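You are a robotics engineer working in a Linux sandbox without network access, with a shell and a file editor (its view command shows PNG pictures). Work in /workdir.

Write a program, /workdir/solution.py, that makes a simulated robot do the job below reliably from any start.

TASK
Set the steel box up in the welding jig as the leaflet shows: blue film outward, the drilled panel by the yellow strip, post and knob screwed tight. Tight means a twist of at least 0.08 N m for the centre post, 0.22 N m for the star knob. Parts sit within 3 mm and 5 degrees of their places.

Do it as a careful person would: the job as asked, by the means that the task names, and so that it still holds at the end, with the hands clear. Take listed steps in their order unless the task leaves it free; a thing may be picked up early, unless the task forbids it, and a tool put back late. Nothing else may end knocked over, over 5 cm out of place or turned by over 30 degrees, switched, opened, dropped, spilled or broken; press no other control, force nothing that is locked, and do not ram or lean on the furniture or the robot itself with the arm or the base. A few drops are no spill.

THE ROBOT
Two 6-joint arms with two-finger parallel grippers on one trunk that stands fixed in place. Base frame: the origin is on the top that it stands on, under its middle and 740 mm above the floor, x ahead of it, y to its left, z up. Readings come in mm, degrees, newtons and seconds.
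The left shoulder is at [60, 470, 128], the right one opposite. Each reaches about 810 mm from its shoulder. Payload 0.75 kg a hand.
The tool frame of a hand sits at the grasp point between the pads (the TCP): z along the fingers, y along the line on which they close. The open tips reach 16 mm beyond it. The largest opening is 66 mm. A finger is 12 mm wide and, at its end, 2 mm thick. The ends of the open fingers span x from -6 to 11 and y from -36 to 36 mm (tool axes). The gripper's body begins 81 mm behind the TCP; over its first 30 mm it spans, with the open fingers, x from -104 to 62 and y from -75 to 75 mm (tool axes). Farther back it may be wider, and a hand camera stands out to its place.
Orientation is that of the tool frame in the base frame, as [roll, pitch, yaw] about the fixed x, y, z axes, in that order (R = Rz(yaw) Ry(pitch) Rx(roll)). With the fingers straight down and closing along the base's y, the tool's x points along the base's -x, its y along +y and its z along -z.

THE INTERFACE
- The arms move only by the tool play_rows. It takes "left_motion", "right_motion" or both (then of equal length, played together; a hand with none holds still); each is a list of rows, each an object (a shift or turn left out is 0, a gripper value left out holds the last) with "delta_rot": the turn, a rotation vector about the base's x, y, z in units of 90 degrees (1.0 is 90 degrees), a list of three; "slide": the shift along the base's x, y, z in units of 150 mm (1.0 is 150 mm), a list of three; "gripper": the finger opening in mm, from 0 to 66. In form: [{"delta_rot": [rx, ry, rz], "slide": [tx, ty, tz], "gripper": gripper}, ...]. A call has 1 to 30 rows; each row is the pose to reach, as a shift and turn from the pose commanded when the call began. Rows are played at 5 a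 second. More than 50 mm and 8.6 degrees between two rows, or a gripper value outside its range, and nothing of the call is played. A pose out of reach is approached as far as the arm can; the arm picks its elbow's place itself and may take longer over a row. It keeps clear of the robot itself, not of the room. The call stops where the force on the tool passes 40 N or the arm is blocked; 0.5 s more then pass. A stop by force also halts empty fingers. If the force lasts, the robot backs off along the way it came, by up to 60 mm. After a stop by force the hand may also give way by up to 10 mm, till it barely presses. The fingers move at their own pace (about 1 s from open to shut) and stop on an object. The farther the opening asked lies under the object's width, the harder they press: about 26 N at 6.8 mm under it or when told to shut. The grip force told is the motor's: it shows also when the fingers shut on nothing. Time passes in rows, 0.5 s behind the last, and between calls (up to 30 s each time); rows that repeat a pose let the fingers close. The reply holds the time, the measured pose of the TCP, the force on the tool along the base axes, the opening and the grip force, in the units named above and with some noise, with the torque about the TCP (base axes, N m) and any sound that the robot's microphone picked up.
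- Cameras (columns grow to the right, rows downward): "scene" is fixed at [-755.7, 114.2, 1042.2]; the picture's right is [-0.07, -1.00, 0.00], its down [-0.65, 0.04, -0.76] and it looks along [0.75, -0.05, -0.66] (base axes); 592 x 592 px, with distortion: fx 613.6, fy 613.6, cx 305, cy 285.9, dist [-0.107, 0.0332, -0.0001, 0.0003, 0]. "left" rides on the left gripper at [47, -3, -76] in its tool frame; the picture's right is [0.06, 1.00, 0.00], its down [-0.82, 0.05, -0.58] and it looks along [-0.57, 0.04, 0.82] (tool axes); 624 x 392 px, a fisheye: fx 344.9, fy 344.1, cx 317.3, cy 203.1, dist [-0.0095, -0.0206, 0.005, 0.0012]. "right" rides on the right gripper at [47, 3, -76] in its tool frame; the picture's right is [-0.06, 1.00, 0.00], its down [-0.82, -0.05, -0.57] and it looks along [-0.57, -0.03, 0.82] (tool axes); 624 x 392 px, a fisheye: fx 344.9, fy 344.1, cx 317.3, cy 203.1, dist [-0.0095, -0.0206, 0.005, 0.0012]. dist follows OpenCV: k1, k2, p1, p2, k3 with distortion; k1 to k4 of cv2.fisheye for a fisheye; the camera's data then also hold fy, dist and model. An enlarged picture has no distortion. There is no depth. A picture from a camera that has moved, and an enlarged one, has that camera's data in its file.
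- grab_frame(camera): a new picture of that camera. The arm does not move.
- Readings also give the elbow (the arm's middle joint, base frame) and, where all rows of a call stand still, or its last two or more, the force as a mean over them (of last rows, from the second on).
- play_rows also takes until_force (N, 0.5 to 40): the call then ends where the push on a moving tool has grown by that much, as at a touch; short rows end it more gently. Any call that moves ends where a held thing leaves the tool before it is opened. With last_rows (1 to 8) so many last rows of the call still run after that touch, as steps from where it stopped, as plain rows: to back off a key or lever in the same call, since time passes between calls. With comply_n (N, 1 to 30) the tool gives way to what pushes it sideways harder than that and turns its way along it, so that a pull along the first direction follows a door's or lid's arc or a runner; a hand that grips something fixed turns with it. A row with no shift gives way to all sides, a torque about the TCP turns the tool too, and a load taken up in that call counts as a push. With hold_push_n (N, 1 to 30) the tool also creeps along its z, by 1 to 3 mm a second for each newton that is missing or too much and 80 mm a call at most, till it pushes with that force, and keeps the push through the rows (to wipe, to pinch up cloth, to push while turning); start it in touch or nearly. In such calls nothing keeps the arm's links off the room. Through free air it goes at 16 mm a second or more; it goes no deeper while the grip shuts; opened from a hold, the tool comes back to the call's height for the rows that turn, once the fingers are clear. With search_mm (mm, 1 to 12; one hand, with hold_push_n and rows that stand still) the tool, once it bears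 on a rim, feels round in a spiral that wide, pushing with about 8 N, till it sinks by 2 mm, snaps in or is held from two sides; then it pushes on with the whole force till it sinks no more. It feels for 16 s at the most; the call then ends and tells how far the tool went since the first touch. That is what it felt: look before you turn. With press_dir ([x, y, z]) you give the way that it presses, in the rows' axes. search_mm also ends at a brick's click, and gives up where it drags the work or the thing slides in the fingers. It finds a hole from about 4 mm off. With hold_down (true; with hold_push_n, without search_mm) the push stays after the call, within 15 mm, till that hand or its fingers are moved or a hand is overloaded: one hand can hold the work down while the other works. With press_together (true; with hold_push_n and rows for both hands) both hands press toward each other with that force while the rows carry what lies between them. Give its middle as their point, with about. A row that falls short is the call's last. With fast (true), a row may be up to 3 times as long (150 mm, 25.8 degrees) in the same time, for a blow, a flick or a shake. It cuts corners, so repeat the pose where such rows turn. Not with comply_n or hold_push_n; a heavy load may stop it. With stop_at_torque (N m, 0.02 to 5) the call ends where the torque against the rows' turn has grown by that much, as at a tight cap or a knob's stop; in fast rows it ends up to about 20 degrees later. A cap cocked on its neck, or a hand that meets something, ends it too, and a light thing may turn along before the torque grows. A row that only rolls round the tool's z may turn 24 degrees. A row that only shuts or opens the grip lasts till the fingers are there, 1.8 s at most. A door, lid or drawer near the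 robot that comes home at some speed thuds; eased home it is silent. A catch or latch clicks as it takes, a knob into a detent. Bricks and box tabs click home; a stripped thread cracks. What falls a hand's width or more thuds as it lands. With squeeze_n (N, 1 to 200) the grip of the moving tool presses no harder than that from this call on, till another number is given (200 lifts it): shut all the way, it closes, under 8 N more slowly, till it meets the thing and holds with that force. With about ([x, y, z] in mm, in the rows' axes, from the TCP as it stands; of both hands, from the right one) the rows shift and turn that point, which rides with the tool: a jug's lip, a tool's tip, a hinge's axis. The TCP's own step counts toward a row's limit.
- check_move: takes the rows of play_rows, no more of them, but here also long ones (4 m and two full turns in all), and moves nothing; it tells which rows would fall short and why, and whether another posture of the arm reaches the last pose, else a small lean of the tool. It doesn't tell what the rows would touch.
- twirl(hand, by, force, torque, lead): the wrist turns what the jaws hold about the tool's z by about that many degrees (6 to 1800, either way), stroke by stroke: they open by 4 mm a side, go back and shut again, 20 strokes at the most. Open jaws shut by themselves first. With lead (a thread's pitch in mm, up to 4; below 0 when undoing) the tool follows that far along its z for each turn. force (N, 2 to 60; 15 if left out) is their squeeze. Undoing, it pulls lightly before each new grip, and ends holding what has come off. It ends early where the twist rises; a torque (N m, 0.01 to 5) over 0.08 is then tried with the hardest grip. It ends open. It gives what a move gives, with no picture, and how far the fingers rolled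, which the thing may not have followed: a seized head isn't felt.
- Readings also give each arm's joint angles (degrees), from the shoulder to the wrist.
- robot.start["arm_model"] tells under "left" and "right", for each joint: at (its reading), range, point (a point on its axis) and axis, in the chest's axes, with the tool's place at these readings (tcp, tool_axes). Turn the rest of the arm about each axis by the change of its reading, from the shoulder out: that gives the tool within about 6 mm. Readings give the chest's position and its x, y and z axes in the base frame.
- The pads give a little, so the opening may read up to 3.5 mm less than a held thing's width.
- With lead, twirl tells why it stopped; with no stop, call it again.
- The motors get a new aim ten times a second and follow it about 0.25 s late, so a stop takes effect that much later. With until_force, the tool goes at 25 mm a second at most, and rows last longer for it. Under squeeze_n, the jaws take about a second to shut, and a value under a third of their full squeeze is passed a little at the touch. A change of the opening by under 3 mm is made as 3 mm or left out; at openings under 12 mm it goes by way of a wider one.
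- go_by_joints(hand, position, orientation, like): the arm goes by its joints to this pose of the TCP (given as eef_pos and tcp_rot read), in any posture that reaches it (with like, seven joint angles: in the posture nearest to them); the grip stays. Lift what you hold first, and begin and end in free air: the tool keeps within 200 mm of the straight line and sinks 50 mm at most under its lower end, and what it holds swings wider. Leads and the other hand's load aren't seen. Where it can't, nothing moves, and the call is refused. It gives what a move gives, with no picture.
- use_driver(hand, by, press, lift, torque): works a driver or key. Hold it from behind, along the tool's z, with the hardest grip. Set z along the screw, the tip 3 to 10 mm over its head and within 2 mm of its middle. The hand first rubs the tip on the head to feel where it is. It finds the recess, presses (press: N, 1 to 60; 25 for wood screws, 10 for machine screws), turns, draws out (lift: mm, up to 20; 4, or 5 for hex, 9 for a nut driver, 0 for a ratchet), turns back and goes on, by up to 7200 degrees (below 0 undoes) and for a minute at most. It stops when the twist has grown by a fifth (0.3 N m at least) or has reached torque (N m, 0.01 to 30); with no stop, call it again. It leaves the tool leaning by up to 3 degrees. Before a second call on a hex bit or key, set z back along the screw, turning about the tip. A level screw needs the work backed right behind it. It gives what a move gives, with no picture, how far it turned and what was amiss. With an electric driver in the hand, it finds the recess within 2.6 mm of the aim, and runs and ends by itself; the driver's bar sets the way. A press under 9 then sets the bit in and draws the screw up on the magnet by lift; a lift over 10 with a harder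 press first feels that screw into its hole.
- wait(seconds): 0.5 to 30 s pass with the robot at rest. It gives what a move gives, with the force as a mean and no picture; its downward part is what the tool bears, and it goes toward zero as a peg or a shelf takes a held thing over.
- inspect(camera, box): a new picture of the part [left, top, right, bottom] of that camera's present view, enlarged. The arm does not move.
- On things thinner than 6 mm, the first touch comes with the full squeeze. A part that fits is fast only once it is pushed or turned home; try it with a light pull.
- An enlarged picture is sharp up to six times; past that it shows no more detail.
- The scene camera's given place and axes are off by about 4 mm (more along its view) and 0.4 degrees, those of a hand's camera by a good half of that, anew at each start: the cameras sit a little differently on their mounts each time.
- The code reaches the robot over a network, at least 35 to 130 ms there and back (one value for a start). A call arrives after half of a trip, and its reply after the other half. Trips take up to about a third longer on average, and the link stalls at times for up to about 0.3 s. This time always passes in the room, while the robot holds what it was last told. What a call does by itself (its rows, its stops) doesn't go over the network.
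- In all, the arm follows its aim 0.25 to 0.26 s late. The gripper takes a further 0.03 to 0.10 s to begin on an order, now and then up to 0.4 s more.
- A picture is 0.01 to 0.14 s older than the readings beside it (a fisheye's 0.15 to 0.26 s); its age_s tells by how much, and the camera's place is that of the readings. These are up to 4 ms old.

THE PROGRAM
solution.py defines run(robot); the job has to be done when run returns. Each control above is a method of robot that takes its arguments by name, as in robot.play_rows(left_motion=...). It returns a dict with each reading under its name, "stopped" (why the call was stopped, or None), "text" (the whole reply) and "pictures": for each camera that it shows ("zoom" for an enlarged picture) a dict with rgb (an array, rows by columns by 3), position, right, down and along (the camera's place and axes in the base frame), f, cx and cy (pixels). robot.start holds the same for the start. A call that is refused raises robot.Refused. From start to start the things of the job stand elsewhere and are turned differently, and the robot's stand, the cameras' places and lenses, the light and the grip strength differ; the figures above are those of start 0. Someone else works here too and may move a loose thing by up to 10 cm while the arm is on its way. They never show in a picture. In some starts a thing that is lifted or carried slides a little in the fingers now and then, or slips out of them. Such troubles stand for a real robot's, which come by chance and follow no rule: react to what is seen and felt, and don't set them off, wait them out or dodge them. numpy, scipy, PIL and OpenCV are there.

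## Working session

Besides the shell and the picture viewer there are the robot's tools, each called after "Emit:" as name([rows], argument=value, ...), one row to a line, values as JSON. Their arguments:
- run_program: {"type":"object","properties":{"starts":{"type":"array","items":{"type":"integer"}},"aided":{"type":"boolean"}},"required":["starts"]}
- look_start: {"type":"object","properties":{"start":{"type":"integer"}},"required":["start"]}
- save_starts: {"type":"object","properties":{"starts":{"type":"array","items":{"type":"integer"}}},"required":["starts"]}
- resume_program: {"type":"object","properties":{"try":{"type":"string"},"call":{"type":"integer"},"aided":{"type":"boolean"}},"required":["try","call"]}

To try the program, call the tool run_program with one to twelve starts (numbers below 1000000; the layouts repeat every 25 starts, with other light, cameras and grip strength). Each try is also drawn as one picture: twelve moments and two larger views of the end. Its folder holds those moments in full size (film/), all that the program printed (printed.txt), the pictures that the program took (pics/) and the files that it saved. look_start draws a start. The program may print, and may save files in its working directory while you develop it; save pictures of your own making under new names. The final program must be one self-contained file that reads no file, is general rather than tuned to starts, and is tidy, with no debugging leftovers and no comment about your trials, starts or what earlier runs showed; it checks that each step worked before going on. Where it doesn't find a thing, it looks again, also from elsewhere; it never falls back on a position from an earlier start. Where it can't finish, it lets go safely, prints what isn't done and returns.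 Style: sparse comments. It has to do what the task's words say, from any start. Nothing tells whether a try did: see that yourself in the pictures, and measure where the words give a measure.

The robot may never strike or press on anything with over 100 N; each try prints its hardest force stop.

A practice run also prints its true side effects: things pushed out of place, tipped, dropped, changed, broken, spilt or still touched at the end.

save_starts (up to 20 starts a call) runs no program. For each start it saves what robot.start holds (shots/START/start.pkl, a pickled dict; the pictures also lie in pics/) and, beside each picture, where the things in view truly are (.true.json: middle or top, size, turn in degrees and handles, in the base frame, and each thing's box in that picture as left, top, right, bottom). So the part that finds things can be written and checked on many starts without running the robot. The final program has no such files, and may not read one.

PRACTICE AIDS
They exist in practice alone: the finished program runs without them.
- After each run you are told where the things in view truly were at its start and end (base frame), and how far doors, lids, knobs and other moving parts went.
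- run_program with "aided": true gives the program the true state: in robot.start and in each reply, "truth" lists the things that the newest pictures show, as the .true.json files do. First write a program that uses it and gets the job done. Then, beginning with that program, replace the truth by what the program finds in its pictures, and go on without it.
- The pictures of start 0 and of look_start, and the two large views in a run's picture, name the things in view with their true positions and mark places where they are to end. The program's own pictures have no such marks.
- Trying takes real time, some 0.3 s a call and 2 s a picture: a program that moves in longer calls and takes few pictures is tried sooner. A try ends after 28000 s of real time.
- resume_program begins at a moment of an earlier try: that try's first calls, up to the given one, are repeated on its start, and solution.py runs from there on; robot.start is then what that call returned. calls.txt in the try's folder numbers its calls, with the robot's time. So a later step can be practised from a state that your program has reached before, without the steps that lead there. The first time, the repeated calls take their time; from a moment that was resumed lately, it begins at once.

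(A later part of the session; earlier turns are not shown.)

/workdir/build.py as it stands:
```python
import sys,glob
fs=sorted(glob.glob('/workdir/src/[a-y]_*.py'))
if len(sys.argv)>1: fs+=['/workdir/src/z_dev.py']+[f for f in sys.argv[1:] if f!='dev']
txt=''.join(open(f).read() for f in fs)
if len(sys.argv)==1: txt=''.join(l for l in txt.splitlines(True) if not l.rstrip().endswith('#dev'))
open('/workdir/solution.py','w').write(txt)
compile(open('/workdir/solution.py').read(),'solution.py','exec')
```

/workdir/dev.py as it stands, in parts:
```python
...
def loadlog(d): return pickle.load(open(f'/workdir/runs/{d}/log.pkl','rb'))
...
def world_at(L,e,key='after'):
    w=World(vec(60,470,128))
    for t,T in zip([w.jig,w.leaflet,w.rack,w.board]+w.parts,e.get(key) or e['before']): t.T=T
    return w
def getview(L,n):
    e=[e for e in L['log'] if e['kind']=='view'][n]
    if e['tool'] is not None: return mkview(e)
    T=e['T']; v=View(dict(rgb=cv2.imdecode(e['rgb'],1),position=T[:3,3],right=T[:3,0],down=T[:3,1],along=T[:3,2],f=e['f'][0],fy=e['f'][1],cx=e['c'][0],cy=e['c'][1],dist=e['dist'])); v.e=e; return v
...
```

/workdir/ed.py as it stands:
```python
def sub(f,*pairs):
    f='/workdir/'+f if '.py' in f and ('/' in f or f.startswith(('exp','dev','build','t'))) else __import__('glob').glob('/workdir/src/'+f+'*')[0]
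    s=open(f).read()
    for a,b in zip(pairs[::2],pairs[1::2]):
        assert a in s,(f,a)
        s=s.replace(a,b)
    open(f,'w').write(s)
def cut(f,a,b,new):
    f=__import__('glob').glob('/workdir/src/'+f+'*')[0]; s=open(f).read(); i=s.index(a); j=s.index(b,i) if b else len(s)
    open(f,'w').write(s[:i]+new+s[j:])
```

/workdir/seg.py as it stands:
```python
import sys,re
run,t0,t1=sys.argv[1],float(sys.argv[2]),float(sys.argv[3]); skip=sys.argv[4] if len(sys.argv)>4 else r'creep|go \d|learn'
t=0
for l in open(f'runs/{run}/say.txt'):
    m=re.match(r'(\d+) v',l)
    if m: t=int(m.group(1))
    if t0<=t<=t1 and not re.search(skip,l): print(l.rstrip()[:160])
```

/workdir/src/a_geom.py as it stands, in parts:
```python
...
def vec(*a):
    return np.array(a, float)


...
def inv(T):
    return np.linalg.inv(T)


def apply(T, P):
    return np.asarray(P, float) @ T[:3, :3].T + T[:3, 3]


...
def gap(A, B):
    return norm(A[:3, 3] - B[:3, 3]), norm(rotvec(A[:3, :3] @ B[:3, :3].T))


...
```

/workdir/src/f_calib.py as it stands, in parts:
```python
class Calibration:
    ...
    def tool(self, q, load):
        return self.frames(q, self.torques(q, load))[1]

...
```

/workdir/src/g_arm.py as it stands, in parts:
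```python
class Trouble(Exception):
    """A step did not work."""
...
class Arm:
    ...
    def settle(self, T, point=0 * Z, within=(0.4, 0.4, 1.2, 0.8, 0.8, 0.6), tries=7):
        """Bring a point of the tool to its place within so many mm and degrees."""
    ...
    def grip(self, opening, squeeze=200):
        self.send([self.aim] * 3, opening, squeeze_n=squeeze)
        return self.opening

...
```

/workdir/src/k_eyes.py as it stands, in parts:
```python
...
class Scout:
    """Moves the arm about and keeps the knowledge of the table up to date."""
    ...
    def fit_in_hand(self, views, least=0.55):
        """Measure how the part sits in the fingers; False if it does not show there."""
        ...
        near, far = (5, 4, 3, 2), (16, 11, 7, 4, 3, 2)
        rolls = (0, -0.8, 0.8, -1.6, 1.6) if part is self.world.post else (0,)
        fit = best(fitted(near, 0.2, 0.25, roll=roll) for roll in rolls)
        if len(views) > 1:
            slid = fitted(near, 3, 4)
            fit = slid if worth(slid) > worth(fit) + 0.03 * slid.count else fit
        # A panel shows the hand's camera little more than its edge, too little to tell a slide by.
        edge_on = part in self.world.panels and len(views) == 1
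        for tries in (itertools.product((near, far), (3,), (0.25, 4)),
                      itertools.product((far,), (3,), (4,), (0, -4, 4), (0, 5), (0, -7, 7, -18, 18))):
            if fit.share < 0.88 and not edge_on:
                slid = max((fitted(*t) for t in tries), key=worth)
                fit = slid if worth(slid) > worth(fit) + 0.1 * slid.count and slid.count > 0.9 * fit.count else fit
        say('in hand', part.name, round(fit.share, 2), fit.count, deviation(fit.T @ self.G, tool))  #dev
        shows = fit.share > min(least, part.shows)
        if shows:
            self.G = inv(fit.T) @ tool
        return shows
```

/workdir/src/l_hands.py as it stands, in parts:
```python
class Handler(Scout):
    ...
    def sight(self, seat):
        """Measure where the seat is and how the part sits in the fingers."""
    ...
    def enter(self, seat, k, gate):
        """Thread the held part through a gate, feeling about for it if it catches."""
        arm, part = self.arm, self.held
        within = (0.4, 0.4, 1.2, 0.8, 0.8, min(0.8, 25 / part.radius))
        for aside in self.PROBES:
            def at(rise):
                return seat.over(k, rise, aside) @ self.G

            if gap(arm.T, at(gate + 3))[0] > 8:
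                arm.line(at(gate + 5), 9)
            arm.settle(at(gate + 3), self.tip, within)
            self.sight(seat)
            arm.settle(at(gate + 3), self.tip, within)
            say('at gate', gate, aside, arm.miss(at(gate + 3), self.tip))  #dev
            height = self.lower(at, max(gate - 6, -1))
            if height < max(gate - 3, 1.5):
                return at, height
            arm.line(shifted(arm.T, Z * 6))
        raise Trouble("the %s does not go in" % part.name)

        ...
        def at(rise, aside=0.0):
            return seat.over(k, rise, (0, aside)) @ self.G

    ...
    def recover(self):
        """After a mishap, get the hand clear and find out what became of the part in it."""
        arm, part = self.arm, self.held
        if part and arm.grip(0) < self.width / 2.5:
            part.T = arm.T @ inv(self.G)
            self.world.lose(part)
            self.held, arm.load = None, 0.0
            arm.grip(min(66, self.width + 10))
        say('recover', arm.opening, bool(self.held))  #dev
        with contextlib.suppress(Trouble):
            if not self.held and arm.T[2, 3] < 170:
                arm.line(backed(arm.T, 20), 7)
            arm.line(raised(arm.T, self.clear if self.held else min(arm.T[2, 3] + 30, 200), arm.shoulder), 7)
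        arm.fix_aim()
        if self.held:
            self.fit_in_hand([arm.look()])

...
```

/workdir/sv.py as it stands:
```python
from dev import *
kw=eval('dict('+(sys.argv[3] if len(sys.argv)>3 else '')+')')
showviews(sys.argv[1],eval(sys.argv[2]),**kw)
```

```bash
cd /workdir; python3 seg.py 067_start184 420 462 'xxx'; python3 seg.py 067_start184 478 520 'creep|go \d'; python3 seg.py 067_start181 685 720;  python3 seg.py 067_start181 840 870; python3 sv.py 067_start181 "[20,21,23,24,49,50]" "size=420,cols=3"
```

```text
420 v39 anchor 0.85 347 [0.3 -1.2 -0.1 -0.2 -0.0 0.1]
420 v39 in hand slotted block 0.93 219 [-0.2 -0.1 -0.4 0.3 -0.2 -0.2]
   HELD slotted block [271.0 296.0 49.0] y-135 t0
422 v40 anchor 0.87 316 [0.3 -1.2 0.0 -0.2 0.0 0.1]
422 v40 in hand slotted block 0.92 216 [0.1 -0.0 -0.2 0.0 -0.0 0.0]
422 v40 at gate 16 0 0 [0.2 -0.2 0.7 0.1 -0.3 0.3]
424 v40 creep 1.43 2.23 [0.0 0.1 -1.9 -0.2 -1.0 0.0]
425 v40 creep 0.33 0.78 [0.8 -0.0 -0.7 -0.4 -1.7 0.3]
426 v40 creep 0.89 3.52 [1.0 0.5 -0.9 0.1 -0.5 -0.3]
   HELD slotted block [270.0 295.0 30.0] y-135 t0
426 v41 anchor 0.84 289 [0.2 -1.4 0.4 -0.1 0.0 -0.0]
426 v41 in hand slotted block 0.93 186 [0.1 -0.1 -0.1 -0.1 0.1 0.1]
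426 v41 landed -0.10 [-1.1 0.1 -0.5 0.3 0.4 0.4]
   TRUTH slotted block [270.0 295.0 30.0] y-135 t0
430 v42 anchor 0.89 530 [0.2 -1.2 0.2 -0.2 0.0 -0.0]
430 v42 check slotted block 1 0.96 205 [-0.5 0.1 -0.4 -0.1 -0.0 0.4] loose 0.96 207 [-1.2 0.2 -1.1 0.2 0.1 0.4]
430 v42 MOUNTED slotted block
430 v42 plan slotted block(118,302,13.5 t0 y78) cost 4.6 width 56 opening 66 lean 0  [-68.7 -6.7 140.1 0.8 43.5 121.3]
430 v42 go 2
435 v43 review slotted block(118,302,13.5 t0 y78) 0.94 254 [0.1 0.6 -0.1 -0.2 -0.0 -0.1]
439 v43 creep -0.45 1.04 [0.3 0.4 0.1 -1.9 -0.9 -0.3]
440 v43 creep -0.16 -0.53 [1.3 -0.1 -0.2 0.0 -0.1 -0.0]
441 v43 at grip [0.8 -0.2 -0.2 -0.1 0.0 0.1]
443 v43 gripped 55.40 [0.2 -0.2 -0.1 -0.1 0.2 -0.4]
444 v43 lifted [-0.6 1.6 -2.1 0.4 0.1 0.0] 55.40
444 v43 go 2
   HELD slotted block [251.0 189.0 69.0] y-45 t0
448 v44 anchor 0.92 201 [-0.2 -0.8 0.3 0.0 -0.0 0.1]
448 v44 in hand slotted block 0.89 194 [-0.1 -0.2 -0.4 -0.2 0.4 -0.1]
   HELD slotted block [256.0 193.0 37.0] y-45 t23
452 v45 anchor 0.94 174 [0.1 -1.6 0.3 -0.1 0.0 0.1]
452 v45 in hand slotted block 0.58 109 [-8.2 0.1 0.3 0.3 13.9 -0.2]
460 v45 at gate 16 0 0 [3.7 6.4 -8.8 0.6 0.9 0.5]
462 v45 creep 12.18 13.97 [3.9 6.5 -9.2 0.5 0.6 0.3]
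   HELD slotted block [259.0 189.0 44.0] y-45 t19
478 v47 in hand slotted block 0.73 76 [-0.0 0.7 0.0 0.2 0.1 0.0]
   HELD slotted block [152.0 63.0 33.0] y-90 t63
485 v48 in hand slotted block 0.76 79 [-0.1 -0.1 0.1 -0.7 0.0 -0.1]
493 v48 plan slotted block(148,59,23.0 t0 y90) cost 4.2 width 18 opening 34 lean 30  [-71.9 19.2 114.0 -26.7 16.7 -140.9]
   TRUTH slotted block [165.0 61.0 21.0] y-91 t90
503 v49 review slotted block(148,59,23.0 t0 y90) 0.86 162 [3.7 7.0 11.3 89.0 -1.0 -0.5]
503 v49 review slotted block(335,14,13.0 t0 y24) 0.92 298 [1.7 2.4 0.4 -0.1 -0.1 0.3]
503 v49 plan slotted block(155,62,20.6 t89 y89) cost 6.5 width 56 opening 66 lean 51  [-58.2 50.7 74.5 -40.6 85.8 133.9]
517 v50 review slotted block(155,62,20.6 t89 y89) 1.00 297 [-1.5 -0.6 -1.4 0.9 -0.1 0.0]
517 v50 review cover(160,-146,13.7 t0 y71) 0.95 103 [-6.0 2.4 -0.6 0.1 0.0 0.1]
686 v65 landed 0.10 [-0.2 -0.1 0.1 -0.5 -0.3 -0.1]
   TRUTH purge ring [245.0 181.0 23.0] y111 t0
690 v66 anchor 0.83 667 [0.7 -1.2 0.4 -0.1 0.0 -0.2]
690 v66 check purge ring 1 0.91 131 [-0.5 -0.0 -0.2 0.1 -0.3 0.0] loose 0.91 131 [0.1 0.0 -0.5 0.3 -1.1 0.0]
690 v66 MOUNTED purge ring
690 v66 plan slotted block(-3,229,13.8 t0 y134) cost 9.7 width 56 opening 66 lean 37  [-74.9 -1.5 150.1 -68.0 33.4 -57.5]
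690 v66 CHECK left hand would fall short: row 21, 22, 23, 24, 25, 26, 27, 28 (row 21: the arm would meet the robot's body; short by 4.0 mm and 0.0 degrees; no c
690 v66 plan slotted block(-3,229,13.8 t0 y134) cost 9.7 width 56 opening 66 lean 45  [-69.4 1.7 152.4 -80.5 40.0 139.9]
698 v67 review slotted block(-3,229,13.8 t0 y134) 0.98 181 [2.4 1.3 0.1 0.2 -0.0 -0.3]
698 v67 review slotted block(57,62,12.6 t0 y119) 0.82 228 [-2.9 2.8 0.2 -0.1 -0.1 -0.0]
700 v67 REPLY None
700 v67 REPLY None
700 v67 TROUBLE the arm was stopped
700 v67 recover 65.60 False
704 v67 plan slotted block(56,58,12.8 t0 y119) cost 5.4 width 56 opening 66 lean 37  [-71.8 30.1 105.3 -46.3 49.7 113.2]
   TRUTH slotted block [29.0 101.0 14.0] y-54 t0
709 v68 review slotted block(56,58,12.8 t0 y119) 0.95 240 [53.3 11.4 1.1 0.1 -0.2 5.0]
709 v68 review slotted block(124,-12,14.0 t0 y67) 0.89 286 [-1.4 -0.6 -0.1 -0.1 0.1 -0.0]
709 v68 plan slotted block(20,99,13.7 t0 y124) cost 6.5 width 56 opening 66 lean 45  [-72.4 23.9 120.9 -65.1 45.8 127.4]
714 v69 review slotted block(20,99,13.7 t0 y124) 0.98 180 [0.1 0.3 0.3 0.4 0.0 0.1]
714 v69 review slotted block(-6,230,13.8 t1 y134) 0.93 158 [1.2 -0.6 -0.5 -0.7 -0.0 0.0]
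714 v69 review slotted block(124,-13,13.8 t0 y67) 0.88 191 [-0.8 0.3 -0.2 -0.2 -0.0 0.2]
   HELD slotted block [288.0 136.0 31.0] y46 t0
840 v84 anchor 0.89 430 [-0.1 -1.1 0.1 0.2 -0.1 -0.1]
840 v84 in hand slotted block 0.92 172 [0.1 0.1 -0.1 0.1 -0.1 0.1]
840 v84 landed -0.10 [0.3 -0.2 0.2 -0.4 -0.0 0.6]
   TRUTH slotted block [288.0 137.0 30.0] y45 t0
844 v85 anchor 0.89 513 [-0.1 -0.7 0.4 0.2 0.0 -0.1]
844 v85 check slotted block 1 0.99 193 [-0.2 -0.4 -0.6 -0.2 0.0 0.1] loose 1.00 194 [-0.2 -0.4 -1.2 -0.2 0.1 0.2]
844 v85 MOUNTED slotted block
844 v85 plan slotted block(-7,231,13.3 t0 y134) cost 11.4 width 56 opening 66 lean 44  [-70.6 1.1 152.7 -80.4 39.2 138.8]
852 v86 review slotted block(-7,231,13.3 t0 y134) 0.98 180 [-1.0 0.4 0.4 0.4 -0.0 -0.2]
854 v86 REPLY None
854 v86 REPLY None
854 v86 TROUBLE the arm was stopped
854 v86 recover 65.60 False
858 v86 plan slotted block(-6,230,13.7 t0 y134) cost 11.0 width 56 opening 66 lean 52  [-62.7 8.4 154.5 -88.2 48.9 156.2]
858 v86 CHECK left hand would fall short: row 17, 18, 19, 20, 21, 22, 23, 24, 25, 26, 27 (row 17: the arm would meet the robot's body; short by 3.0 mm and 0.0 d
858 v86 plan slotted block(-6,230,13.7 t0 y134) cost 12.8 width 56 opening 66 lean 45  [-70.0 1.6 152.5 -80.4 39.9 139.6]
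858 v86 CHECK left hand would fall short: row 26 (row 26: the arm would meet the robot's body; short by 5.0 mm and 0.0 degrees; another posture of the arm reach
858 v86 plan slotted block(-6,230,13.7 t0 y134) cost 10.5 width 56 opening 66 lean 45 BOLD 1.5 [-68.2 3.1 152.8 -81.0 40.5 -37.5]
858 v86 CHECK left hand would fall short: row 14, 15, 16, 17, 18, 19, 20, 21, 22, 23, 24, 25, 26, 27 (row 14: the arm would meet the robot's body; short by 5.0 
858 v86 plan slotted block(-6,230,13.7 t0 y134) cost 11.2 width 18 opening 52 lean 47 BOLD 5.0 [-73.7 24.7 119.9 -32.7 73.5 149.8]
```

View /tmp/a.png

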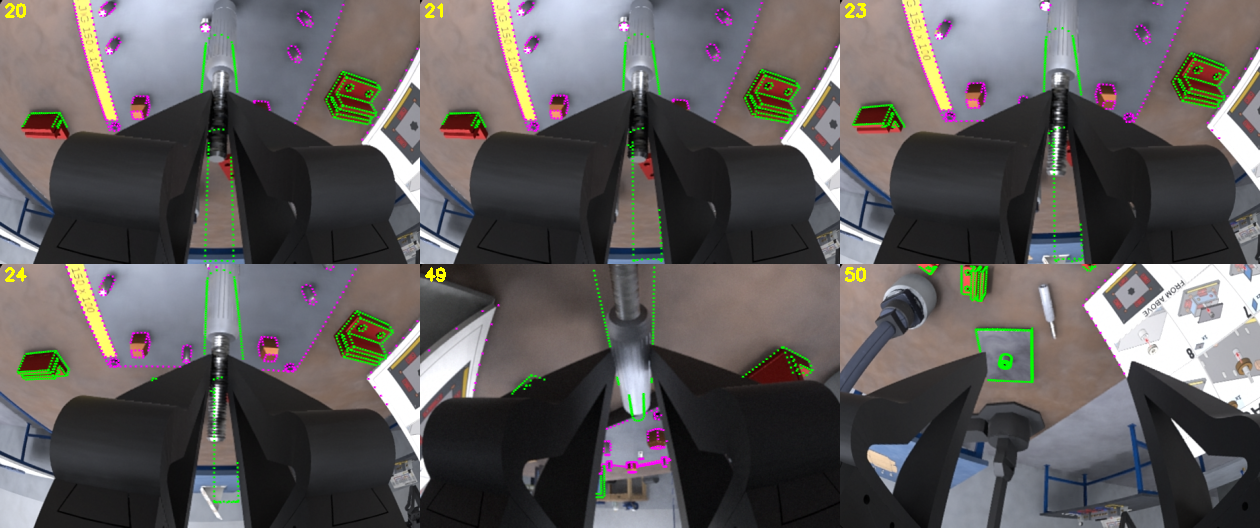

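```bash
cd /workdir; python3 - <<'E'
from ed import *
sub('k_eyes', """        for tries in (itertools.product((near, far), (3,), (0.25, 4)),
                      itertools.product((far,), (3,), (4,), (0, -4, 4), (0, 5), (0, -7, 7, -18, 18))):
            if fit.share < 0.88 and not edge_on:
""", """        x, _, z = -tool[2, :3]
        for enough, tries in (
                (0.88, itertools.product((near, far), (3,), (0.25, 4))),
                (0.88, itertools.product((far,), (3,), (4,), (0, -4, 4), (0, 5), (0, -7, 7, -18, 18))),
                (0.6, ((far, 5, 6, fall * x, fall * z, turn) for fall in range(12, 45, 8) for turn in (0, -10, 10)))):
            if fit.share < enough and not edge_on:
""")
sub('l_hands', "arm.grip(0) < self.width / 2.5", "arm.grip(0) < self.width / 3")
sub('l_hands', """            self.sight(seat)
            arm.settle(at(gate + 3), self.tip, within)
""", """            self.sight(seat)
            if (gap(arm.T, at(gate + 3)) > vec(12, 10)).any():
                raise Trouble("the %s has slid in the fingers" % part.name)
            arm.settle(at(gate + 3), self.tip, within)
""")
E
grep -n "^def gap" -A4 src/a_geom.py; cat > t103.py <<'E'
from dev import *
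import time
def say(*a,**k): print('   ',*a)
def test(run,n):
    L=loadlog(run); v=getview(L,n); w=world_at(L,v.e,'before'); part=w.parts[v.e['held']]
    s=Scout.__new__(Scout); s.world=w; s.held=part; s.G=v.e['G']; s.arm=types.SimpleNamespace(T=v.tool)
    t=time.time(); print(run,n); ok=s.fit_in_hand([v]); print('   ',ok,round(time.time()-t,1), apply(v.tool@inv(s.G),part.middle))
if __name__=='__main__':
    for n in (20,21,22): test('067_start181',n)
    test('067_start181',49)
    for n in (45,46): test('067_start184',n)
E
python3 t103.py
```

```text
82:def gap(A, B):
83-    return norm(A[:3, 3] - B[:3, 3]), norm(rotvec(A[:3, :3] @ B[:3, :3].T))
84-
85-
86-def blend(A, B, s):
067_start181 20
    True 1.6 [247.53 170.62  74.47]
067_start181 21
    True 1.5 [246.85 170.06  74.65]
067_start181 22
    True 1.6 [244.56 171.69  74.56]
067_start181 49
    True 1.0 [254.56 -46.82  25.09]
067_start184 45
    True 1.3 [245.89 192.15  36.58]
067_start184 46
    True 0.9 [250.52 188.05  47.78]
```

```bash
cd /workdir; python3 build.py && python3 lint.py; awk 'length>120' solution.py; wc solution.py; ls backups; ls runs | tail -3
```

```text
undefined names set()
unknown attributes {'play_rows', 'Refused', '_replace', 'go_by_joints', 'grab_frame', 'check_move', 'inspect', 'wait'}
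unused set()
  2689  16722 126680 solution.py
01
02
03
04
05
06
07
08
09
10
11
12
13
14
15
16
17
18
final1.py
067_start185
067_start186
067_start187
```

```bash
cd /workdir; cp -r src backups/19; cp solution.py backups/cand19.py; grep -n "truth\|#dev\|pickle\|open(" solution.py | head
```

```text
(no output)
```

Emit:
run_program(starts=[188,189,190,191,192,193,194,195,196,197], aided=false)

```text
start 188: the program ran to its end; ended at 1101 s after 688 calls; force stops 0; side effects: none; picture: runs/068_start188/film.png
truly, at the start (base frame, mm): slotted block middle [170.0, 363.0, 14.0], turned 162.0 degrees; drilled side panel middle [437.0, 459.0, 45.0], turned -61.0 degrees; slotted block middle [227.0, -29.0, 14.0], turned -148.0 degrees; short side panel middle [397.0, 436.0, 45.0], turned -61.0 degrees; slotted block middle [402.0, 96.0, 14.0], turned 139.0 degrees; long side panel middle [478.0, 481.0, 45.0], turned -61.0 degrees; slotted block middle [105.0, 16.0, 14.0], turned -142.0 degrees; short side panel middle [357.0, 414.0, 45.0], turned -61.0 degrees; purge ring middle [675.0, 505.0, 7.0], turned -162.0 degrees; top cover middle [164.0, -167.0, 15.0], turned -73.0 degrees; thrust washer middle [518.0, 213.0, 5.0], turned -8.0 degrees; centre post middle [623.0, 441.0, 70.0], turned -117.0 degrees; star knob middle [643.0, 270.0, 12.0], turned 120.0 degrees; panel rack middle [417.0, 447.0, 14.0], turned -151.0 degrees; peg board middle [589.0, 374.0, 12.0], turned -117.0 degrees
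truly, at the end (base frame, mm): slotted block middle [323.0, 171.0, 30.0], turned 45.0 degrees; drilled side panel middle [243.0, 252.0, 56.0], turned -135.0 degrees; slotted block middle [235.0, 260.0, 30.0], turned -135.0 degrees; short side panel middle [333.0, 270.0, 56.0], turned 135.0 degrees; slotted block middle [217.0, 154.0, 30.0], turned -45.0 degrees; long side panel middle [315.0, 179.0, 56.0], turned 45.0 degrees; short side panel middle [225.0, 162.0, 56.0], turned -45.0 degrees; purge ring middle [280.0, 216.0, 23.0], turned 32.0 degrees; top cover middle [279.0, 216.0, 98.0], turned -135.0 degrees; thrust washer middle [279.0, 216.0, 118.0], turned -144.0 degrees; centre post middle [279.0, 216.0, 75.0], turned 108.0 degrees; star knob middle [279.0, 216.0, 135.0], turned -158.0 degrees; leaflet middle [492.0, -34.0, 133.0], turned -135.0 degrees; panel rack middle [417.0, 447.0, 14.0], turned -151.0 degrees; peg board middle [589.0, 374.0, 12.0], turned -117.0 degrees

start 189: the program ran to its end; ended at 1240 s after 782 calls; force stops 0; side effects: none; picture: runs/068_start189/film.png
truly, at the start (base frame, mm): slotted block middle [92.0, 177.0, 14.0], turned 32.0 degrees; drilled side panel middle [556.0, 481.0, 45.0], turned -48.0 degrees; slotted block middle [224.0, 49.0, 14.0], turned -84.0 degrees; short side panel middle [522.0, 451.0, 45.0], turned -48.0 degrees; slotted block middle [382.0, 70.0, 14.0], turned 18.0 degrees; long side panel middle [590.0, 512.0, 45.0], turned -48.0 degrees; slotted block middle [104.0, 86.0, 14.0], turned 16.0 degrees; short side panel middle [488.0, 420.0, 45.0], turned -48.0 degrees; purge ring middle [518.0, 297.0, 7.0], turned 7.0 degrees; top cover middle [238.0, -186.0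, 15.0], turned -31.0 degrees; thrust washer middle [391.0, 501.0, 5.0], turned -149.0 degrees; centre post middle [721.0, 456.0, 70.0], turned -107.0 degrees; star knob middle [756.0, 289.0, 12.0], turned 72.0 degrees; panel rack middle [539.0, 466.0, 14.0], turned -138.0 degrees
truly, at the end (base frame, mm): slotted block middle [253.0, 189.0, 30.0], turned -45.0 degrees; drilled side panel middle [279.0, 287.0, 56.0], turned -135.0 degrees; short side panel middle [369.0, 305.0, 56.0], turned 135.0 degrees; slotted block middle [271.0, 295.0, 30.0], turned -135.0 degrees; long side panel middle [350.0, 215.0, 56.0], turned 45.0 degrees; slotted block middle [359.0, 207.0, 30.0], turned 45.0 degrees; short side panel middle [261.0, 198.0, 56.0], turned -45.0 degrees; top cover middle [315.0, 251.0, 98.0], turned 44.0 degrees; thrust washer middle [315.0, 251.0, 118.0], turned -59.0 degrees; centre post middle [315.0, 251.0, 75.0], turned 118.0 degrees; star knob middle [315.0, 251.0, 135.0], turned 113.0 degrees; leaflet middle [564.0, 25.0, 133.0], turned -134.0 degrees; panel rack middle [539.0, 466.0, 14.0], turned -138.0 degrees

start 190: the program ran to its end; ended at 1289 s after 819 calls; force stops 0; side effects: none; picture: runs/068_start190/film.png
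truly, at the start (base frame, mm): slotted block middle [47.0, 140.0, 14.0], turned 110.0 degrees; drilled side panel middle [503.0, 448.0, 45.0], turned -30.0 degrees; slotted block middle [80.0, 251.0, 14.0], turned 75.0 degrees; short side panel middle [480.0, 409.0, 45.0], turned -30.0 degrees; slotted block middle [413.0, 125.0, 14.0], turned -41.0 degrees; long side panel middle [526.0, 488.0, 45.0], turned -30.0 degrees; slotted block middle [325.0, 14.0, 14.0], turned -179.0 degrees; short side panel middle [457.0, 369.0, 45.0], turned -30.0 degrees; purge ring middle [743.0, 483.0, 7.0], turned 102.0 degrees; top cover middle [218.0, -127.0, 15.0], turned -88.0 degrees; thrust washer middle [529.0, 285.0, 5.0], turned 143.0 degrees; centre post middle [735.0, 419.0, 70.0], turned -151.0 degrees; star knob middle [558.0, 230.0, 12.0], turned -78.0 degrees; panel rack middle [492.0, 428.0, 14.0], turned -120.0 degrees
truly, at the end (base frame, mm): slotted block middle [359.0, 207.0, 30.0], turned 46.0 degrees; drilled side panel middle [279.0, 287.0, 56.0], turned -135.0 degrees; slotted block middle [377.0, 313.0, 30.0], turned 135.0 degrees; short side panel middle [261.0, 198.0, 56.0], turned -44.0 degrees; slotted block middle [271.0, 295.0, 30.0], turned -135.0 degrees; slotted block middle [253.0, 189.0, 30.0], turned -44.0 degrees; short side panel middle [369.0, 305.0, 56.0], turned 135.0 degrees; purge ring middle [316.0, 251.0, 23.0], turned -47.0 degrees; top cover middle [315.0, 251.0, 98.0], turned -135.0 degrees; thrust washer middle [315.0, 251.0, 118.0], turned 157.0 degrees; centre post middle [315.0, 251.0, 75.0], turned -107.0 degrees; star knob middle [315.0, 251.0, 135.0], turned 118.0 degrees; panel rack middle [492.0, 428.0, 14.0],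 turned -120.0 degrees; leaflet middle [552.0, 7.0, 133.0], turned -135.0 degrees

start 191: the program ran to its end; ended at 1122 s after 687 calls; force stops 0; side effects: none; picture: runs/068_start191/film.png
truly, at the start (base frame, mm): slotted block middle [36.0, 238.0, 14.0], turned -102.0 degrees; drilled side panel middle [475.0, 572.0, 45.0], turned -37.0 degrees; slotted block middle [396.0, 188.0, 14.0], turned 123.0 degrees; short side panel middle [447.0, 535.0, 45.0], turned -37.0 degrees; slotted block middle [241.0, 81.0, 14.0], turned 0.0 degrees; long side panel middle [502.0, 608.0, 45.0], turned -37.0 degrees; slotted block middle [113.0, 161.0, 14.0], turned 100.0 degrees; short side panel middle [420.0, 498.0, 45.0], turned -37.0 degrees; purge ring middle [513.0, 271.0, 13.0], turned 127.0 degrees; top cover middle [166.0, -172.0, 15.0], turned -67.0 degrees; thrust washer middle [727.0, 433.0, 5.0], turned -26.0 degrees; centre post middle [602.0, 445.0, 70.0], turned -126.0 degrees; star knob middle [459.0, 313.0, 15.0], turned 23.0 degrees; panel rack middle [461.0, 553.0, 14.0], turned -127.0 degrees; peg board middle [558.0, 384.0, 12.0], turned -126.0 degrees; leaflet middle [495.0, 44.0, 133.0], turned -137.0 degrees
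truly, at the end (base frame, mm): slotted block middle [341.0, 348.0, 30.0], turned 136.0 degrees; drilled side panel middle [243.0, 323.0, 56.0], turned -135.0 degrees; slotted block middle [235.0, 330.0, 30.0], turned -135.0 degrees; short side panel middle [225.0, 233.0, 56.0], turned -45.0 degrees; slotted block middle [218.0, 225.0, 30.0], turned -45.0 degrees; slotted block middle [323.0, 242.0, 30.0], turned 45.0 degrees; short side panel middle [333.0, 340.0, 56.0], turned 135.0 degrees; top cover middle [279.0, 286.0, 98.0], turned -135.0 degrees; thrust washer middle [279.0, 286.0, 118.0], turned -133.0 degrees; centre post middle [279.0, 286.0, 75.0], turned -127.0 degrees; star knob middle [279.0, 286.0, 135.0], turned 70.0 degrees; leaflet middle [495.0, 44.0, 133.0], turned -137.0 degrees; peg board middle [557.0, 385.0, 12.0], turned -126.0 degrees; panel rack middle [461.0, 553.0, 14.0], turned -127.0 degrees

start 192: the program ran to its end; ended at 1300 s after 829 calls; force stops 0; side effects: none; picture: runs/068_start192/film.png
truly, at the start (base frame, mm): slotted block middle [95.0, 178.0, 14.0], turned -44.0 degrees; drilled side panel middle [477.0, 472.0, 45.0], turned -31.0 degrees; slotted block middle [251.0, 17.0, 14.0], turned -115.0 degrees; short side panel middle [453.0, 433.0, 45.0], turned -31.0 degrees; slotted block middle [202.0, 78.0, 14.0], turned -41.0 degrees; long side panel middle [500.0, 512.0, 45.0], turned -31.0 degrees; slotted block middle [115.0, 14.0, 14.0], turned -58.0 degrees; short side panel middle [429.0, 393.0, 45.0], turned -31.0 degrees; purge ring middle [663.0, 273.0, 7.0], turned -152.0 degrees; top cover middle [278.0, -169.0, 15.0], turned -25.0 degrees; thrust washer middle [780.0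, 228.0, 5.0], turned 59.0 degrees; centre post middle [656.0, 429.0, 70.0], turned -127.0 degrees; star knob middle [516.0, 247.0, 12.0], turned 86.0 degrees; panel rack middle [465.0, 453.0, 14.0], turned -121.0 degrees; peg board middle [611.0, 370.0, 12.0], turned -127.0 degrees
truly, at the end (base frame, mm): slotted block middle [253.0, 189.0, 30.0], turned -45.0 degrees; drilled side panel middle [279.0, 287.0, 56.0], turned -135.0 degrees; slotted block middle [271.0, 295.0, 30.0], turned -135.0 degrees; short side panel middle [260.0, 197.0, 56.0], turned -45.0 degrees; slotted block middle [359.0, 207.0, 30.0], turned 44.0 degrees; long side panel middle [350.0, 215.0, 56.0], turned 43.0 degrees; slotted block middle [377.0, 313.0, 30.0], turned 135.0 degrees; short side panel middle [369.0, 304.0, 56.0], turned 135.0 degrees; top cover middle [315.0, 251.0, 98.0], turned -135.0 degrees; thrust washer middle [314.0, 250.0, 118.0], turned 166.0 degrees; centre post middle [315.0, 251.0, 75.0], turned 99.0 degrees; star knob middle [315.0, 251.0, 135.0], turned -9.0 degrees; leaflet middle [517.0, 50.0, 133.0], turned -135.0 degrees; panel rack middle [465.0, 452.0, 14.0], turned -121.0 degrees; peg board middle [609.0, 369.0, 12.0], turned -127.0 degrees

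start 193: the program ran to its end; ended at 1118 s after 655 calls; force stops 0; side effects: none; picture: runs/068_start193/film.png
truly, at the start (base frame, mm): slotted block middle [271.0, 27.0, 14.0], turned -57.0 degrees; drilled side panel middle [491.0, 461.0, 45.0], turned -57.0 degrees; slotted block middle [111.0, 313.0, 14.0], turned -59.0 degrees; short side panel middle [453.0, 436.0, 45.0], turned -57.0 degrees; slotted block middle [192.0, 84.0, 14.0], turned 73.0 degrees; long side panel middle [530.0, 486.0, 45.0], turned -57.0 degrees; slotted block middle [137.0, 156.0, 14.0], turned -151.0 degrees; short side panel middle [414.0, 411.0, 45.0], turned -57.0 degrees; purge ring middle [671.0, 315.0, 19.0], turned 52.0 degrees; top cover middle [198.0, -181.0, 15.0], turned -105.0 degrees; thrust washer middle [637.0, 517.0, 5.0], turned -125.0 degrees; centre post middle [724.0, 435.0, 70.0], turned -107.0 degrees; star knob middle [549.0, 299.0, 12.0], turned -19.0 degrees; leaflet middle [535.0, 9.0, 133.0], turned -131.0 degrees; panel rack middle [472.0, 449.0, 14.0], turned -147.0 degrees
truly, at the end (base frame, mm): slotted block middle [271.0, 295.0, 30.0], turned -135.0 degrees; drilled side panel middle [279.0, 288.0, 56.0], turned -135.0 degrees; slotted block middle [359.0, 207.0, 30.0], turned 45.0 degrees; short side panel middle [260.0, 197.0, 56.0], turned -45.0 degrees; slotted block middle [253.0, 189.0, 30.0], turned -45.0 degrees; slotted block middle [377.0, 313.0, 30.0], turned 135.0 degrees; short side panel middle [368.0, 305.0, 56.0], turned 135.0 degrees; purge ring middle [314.0, 251.0, 23.0], turned -100.0 degrees; top cover middle [315.0, 251.0, 98.0], turned -135.0 degrees; thrust washer middle [314.0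, 252.0, 118.0], turned 162.0 degrees; centre post middle [315.0, 251.0, 75.0], turned 120.0 degrees; star knob middle [315.0, 251.0, 135.0], turned 62.0 degrees; panel rack middle [470.0, 448.0, 14.0], turned -147.0 degrees; leaflet middle [535.0, 9.0, 133.0], turned -131.0 degrees

start 194: the program ran to its end; ended at 1213 s after 757 calls; force stops 0; side effects: none; picture: runs/068_start194/film.png
truly, at the start (base frame, mm): slotted block middle [31.0, 265.0, 14.0], turned -152.0 degrees; drilled side panel middle [499.0, 518.0, 45.0], turned -29.0 degrees; slotted block middle [273.0, 1.0, 14.0], turned -95.0 degrees; short side panel middle [477.0, 478.0, 45.0], turned -29.0 degrees; slotted block middle [383.0, 93.0, 14.0], turned 16.0 degrees; long side panel middle [522.0, 558.0, 45.0], turned -29.0 degrees; slotted block middle [76.0, 187.0, 14.0], turned 132.0 degrees; short side panel middle [454.0, 438.0, 45.0], turned -29.0 degrees; purge ring middle [506.0, 303.0, 7.0], turned -171.0 degrees; top cover middle [161.0, -81.0, 15.0], turned -37.0 degrees; thrust washer middle [706.0, 336.0, 5.0], turned 157.0 degrees; centre post middle [659.0, 475.0, 70.0], turned -127.0 degrees; star knob middle [658.0, 262.0, 12.0], turned -128.0 degrees; leaflet middle [530.0, 27.0, 133.0], turned -135.0 degrees; panel rack middle [488.0, 498.0, 14.0], turned -119.0 degrees
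truly, at the end (base frame, mm): slotted block middle [376.0, 313.0, 30.0], turned 135.0 degrees; drilled side panel middle [279.0, 288.0, 56.0], turned -135.0 degrees; slotted block middle [270.0, 296.0, 30.0], turned -135.0 degrees; short side panel middle [368.0, 305.0, 56.0], turned 135.0 degrees; slotted block middle [253.0, 189.0, 30.0], turned -45.0 degrees; long side panel middle [351.0, 215.0, 56.0], turned 44.0 degrees; slotted block middle [359.0, 207.0, 30.0], turned 44.0 degrees; top cover middle [315.0, 251.0, 98.0], turned 45.0 degrees; thrust washer middle [315.0, 252.0, 118.0], turned 140.0 degrees; star knob middle [315.0, 251.0, 135.0], turned 48.0 degrees; leaflet middle [530.0, 27.0, 133.0], turned -135.0 degrees; panel rack middle [488.0, 498.0, 14.0], turned -119.0 degrees; peg board middle [613.0, 415.0, 12.0], turned -127.0 degrees

start 195: the program ran to its end; ended at 1191 s after 747 calls; force stops 0; side effects: none; picture: runs/068_start195/film.png
truly, at the start (base frame, mm): slotted block middle [160.0, 353.0, 14.0], turned 174.0 degrees; drilled side panel middle [458.0, 530.0, 45.0], turned -32.0 degrees; slotted block middle [54.0, 107.0, 14.0], turned 119.0 degrees; short side panel middle [434.0, 491.0, 45.0], turned -32.0 degrees; slotted block middle [108.0, 187.0, 14.0], turned -20.0 degrees; long side panel middle [483.0, 569.0, 45.0], turned -32.0 degrees; slotted block middle [174.0, 10.0, 14.0], turned -138.0 degrees; short side panel middle [410.0, 452.0, 45.0], turned -32.0 degrees; purge ring middle [436.0, 159.0, 7.0], turned -3.0 degrees; top cover middle [243.0, -92.0, 15.0], turned 134.0 degrees; thrust washer middle [675.0, 437.0, 17.0], turned 13.0 degrees; centre post middle [669.0, 486.0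, 70.0], turned -115.0 degrees; star knob middle [655.0, 270.0, 12.0], turned 85.0 degrees; panel rack middle [446.0, 511.0, 14.0], turned -122.0 degrees
truly, at the end (base frame, mm): slotted block middle [359.0, 206.0, 30.0], turned 45.0 degrees; drilled side panel middle [279.0, 287.0, 56.0], turned -137.0 degrees; slotted block middle [376.0, 313.0, 30.0], turned 135.0 degrees; short side panel middle [369.0, 304.0, 56.0], turned 135.0 degrees; slotted block middle [253.0, 189.0, 30.0], turned -45.0 degrees; slotted block middle [271.0, 295.0, 30.0], turned -136.0 degrees; top cover middle [314.0, 252.0, 98.0], turned 45.0 degrees; thrust washer middle [315.0, 251.0, 118.0], turned -1.0 degrees; centre post middle [315.0, 251.0, 75.0], turned 111.0 degrees; star knob middle [315.0, 251.0, 135.0], turned 173.0 degrees; leaflet middle [544.0, 22.0, 133.0], turned -135.0 degrees; panel rack middle [446.0, 511.0, 14.0], turned -122.0 degrees; peg board middle [636.0, 418.0, 12.0], turned -115.0 degrees

start 196: the program ran to its end; ended at 1176 s after 731 calls; force stops 0; side effects: none; picture: runs/068_start196/film.png
truly, at the start (base frame, mm): slotted block middle [508.0, 228.0, 14.0], turned 4.0 degrees; drilled side panel middle [535.0, 498.0, 45.0], turned -42.0 degrees; slotted block middle [57.0, 231.0, 14.0], turned -115.0 degrees; short side panel middle [504.0, 464.0, 45.0], turned -42.0 degrees; slotted block middle [93.0, 135.0, 14.0], turned -132.0 degrees; long side panel middle [567.0, 532.0, 45.0], turned -42.0 degrees; slotted block middle [330.0, 49.0, 14.0], turned 167.0 degrees; short side panel middle [473.0, 430.0, 45.0], turned -42.0 degrees; purge ring middle [688.0, 353.0, 19.0], turned 105.0 degrees; top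 cover middle [183.0, -69.0, 15.0], turned 112.0 degrees; thrust washer middle [749.0, 549.0, 5.0], turned 77.0 degrees; centre post middle [736.0, 407.0, 70.0], turned -110.0 degrees; star knob middle [698.0, 207.0, 18.0], turned 12.0 degrees; panel rack middle [520.0, 481.0, 14.0], turned -132.0 degrees; leaflet middle [550.0, 28.0, 133.0], turned -135.0 degrees
truly, at the end (base frame, mm): slotted block middle [359.0, 206.0, 30.0], turned 46.0 degrees; drilled side panel middle [278.0, 288.0, 56.0], turned -135.0 degrees; slotted block middle [270.0, 296.0, 30.0], turned -135.0 degrees; short side panel middle [369.0, 305.0, 56.0], turned 135.0 degrees; slotted block middle [377.0, 313.0, 30.0], turned 135.0 degrees; slotted block middle [253.0, 190.0, 30.0], turned -45.0 degrees; top cover middle [314.0, 252.0, 98.0], turned -134.0 degrees; thrust washer middle [315.0, 252.0, 118.0], turned -72.0 degrees; centre post middle [315.0, 251.0, 75.0], turned 120.0 degrees; star knob middle [315.0, 251.0, 135.0], turned -50.0 degrees; leaflet middle [550.0, 28.0, 133.0], turned -135.0 degrees; panel rack middle [520.0, 481.0, 14.0], turned -132.0 degrees

start 197: the program ran to its end; ended at 1205 s after 777 calls; force stops 0; side effects: none; picture: runs/068_start197/film.png
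truly, at the start (base frame, mm): slotted block middle [329.0, -18.0, 14.0], turned 132.0 degrees; drilled side panel middle [458.0, 575.0, 45.0], turned -32.0 degrees; slotted block middle [116.0, 154.0, 14.0], turned -162.0 degrees; short side panel middle [433.0, 536.0, 45.0], turned -32.0 degrees; slotted block middle [463.0, 158.0, 14.0], turned -47.0 degrees; long side panel middle [482.0, 614.0, 45.0], turned -32.0 degrees; slotted block middle [121.0, 29.0, 14.0], turned -157.0 degrees; short side panel middle [409.0, 497.0, 45.0], turned -32.0 degrees; purge ring middle [776.0, 381.0, 7.0], turned -50.0 degrees; top cover middle [197.0, -112.0, 15.0], turned 50.0 degrees; thrust washer middle [753.0, 586.0, 5.0], turned -3.0 degrees; centre post middle [625.0, 477.0, 70.0], turned -113.0 degrees; star knob middle [651.0, 322.0, 12.0], turned -177.0 degrees; panel rack middle [446.0, 556.0, 14.0], turned -122.0 degrees; peg board middle [596.0, 408.0, 12.0], turned -113.0 degrees; leaflet middle [600.0, 72.0, 133.0], turned -133.0 degrees
truly, at the end (base frame, mm): slotted block middle [288.0, 225.0, 30.0], turned -45.0 degrees; drilled side panel middle [314.0, 323.0, 56.0], turned -135.0 degrees; slotted block middle [306.0, 331.0, 30.0], turned -135.0 degrees; short side panel middle [296.0, 233.0, 56.0], turned -45.0 degrees; slotted block middle [395.0, 242.0, 30.0], turned 45.0 degrees; slotted block middle [412.0, 348.0, 30.0], turned 136.0 degrees; short side panel middle [404.0, 340.0, 56.0], turned 136.0 degrees; purge ring middle [351.0, 287.0, 23.0], turned -125.0 degrees; top cover middle [350.0, 286.0, 98.0], turned 45.0 degrees; thrust washer middle [351.0, 287.0, 118.0], turned -111.0 degrees; centre post middle [350.0, 286.0, 75.0],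 turned 116.0 degrees; star knob middle [350.0, 286.0, 135.0], turned 3.0 degrees; leaflet middle [600.0, 72.0, 133.0], turned -133.0 degrees; peg board middle [596.0, 408.0, 12.0], turned -113.0 degrees; panel rack middle [445.0, 555.0, 14.0], turned -122.0 degrees
```

```bash
cd /workdir; for s in 188 189 190 191 192 193 194 195 196 197; do echo "== $s"; cat runs/068_start$s/printed.txt | cut -c1-200; done; ls runs/068_start188 runs/068_start188/film
```

```text
== 188
== 189
== 190
== 191
== 192
== 193
== 194
== 195
== 196
== 197
runs/068_start188:
calls.txt
film
film.png
pics
printed.txt
solution.py

runs/068_start188/film:
00_0s.png
01_38s.png
02_86s.png
03_126s.png
04_197s.png
05_276s.png
06_352s.png
07_483s.png
08_669s.png
09_874s.png
10_979s.png
11_1101s.png
```

```bash
cd /workdir; cp solution.py backups/final2.py; python3 - <<'E'
from PIL import Image
im=Image.open('runs/068_start188/film.png'); print(im.size)
import glob
print(Image.open(sorted(glob.glob('runs/068_start188/film/*.png'))[-1]).size)
E
```

```text
(1280, 1000)
(640, 400)
```

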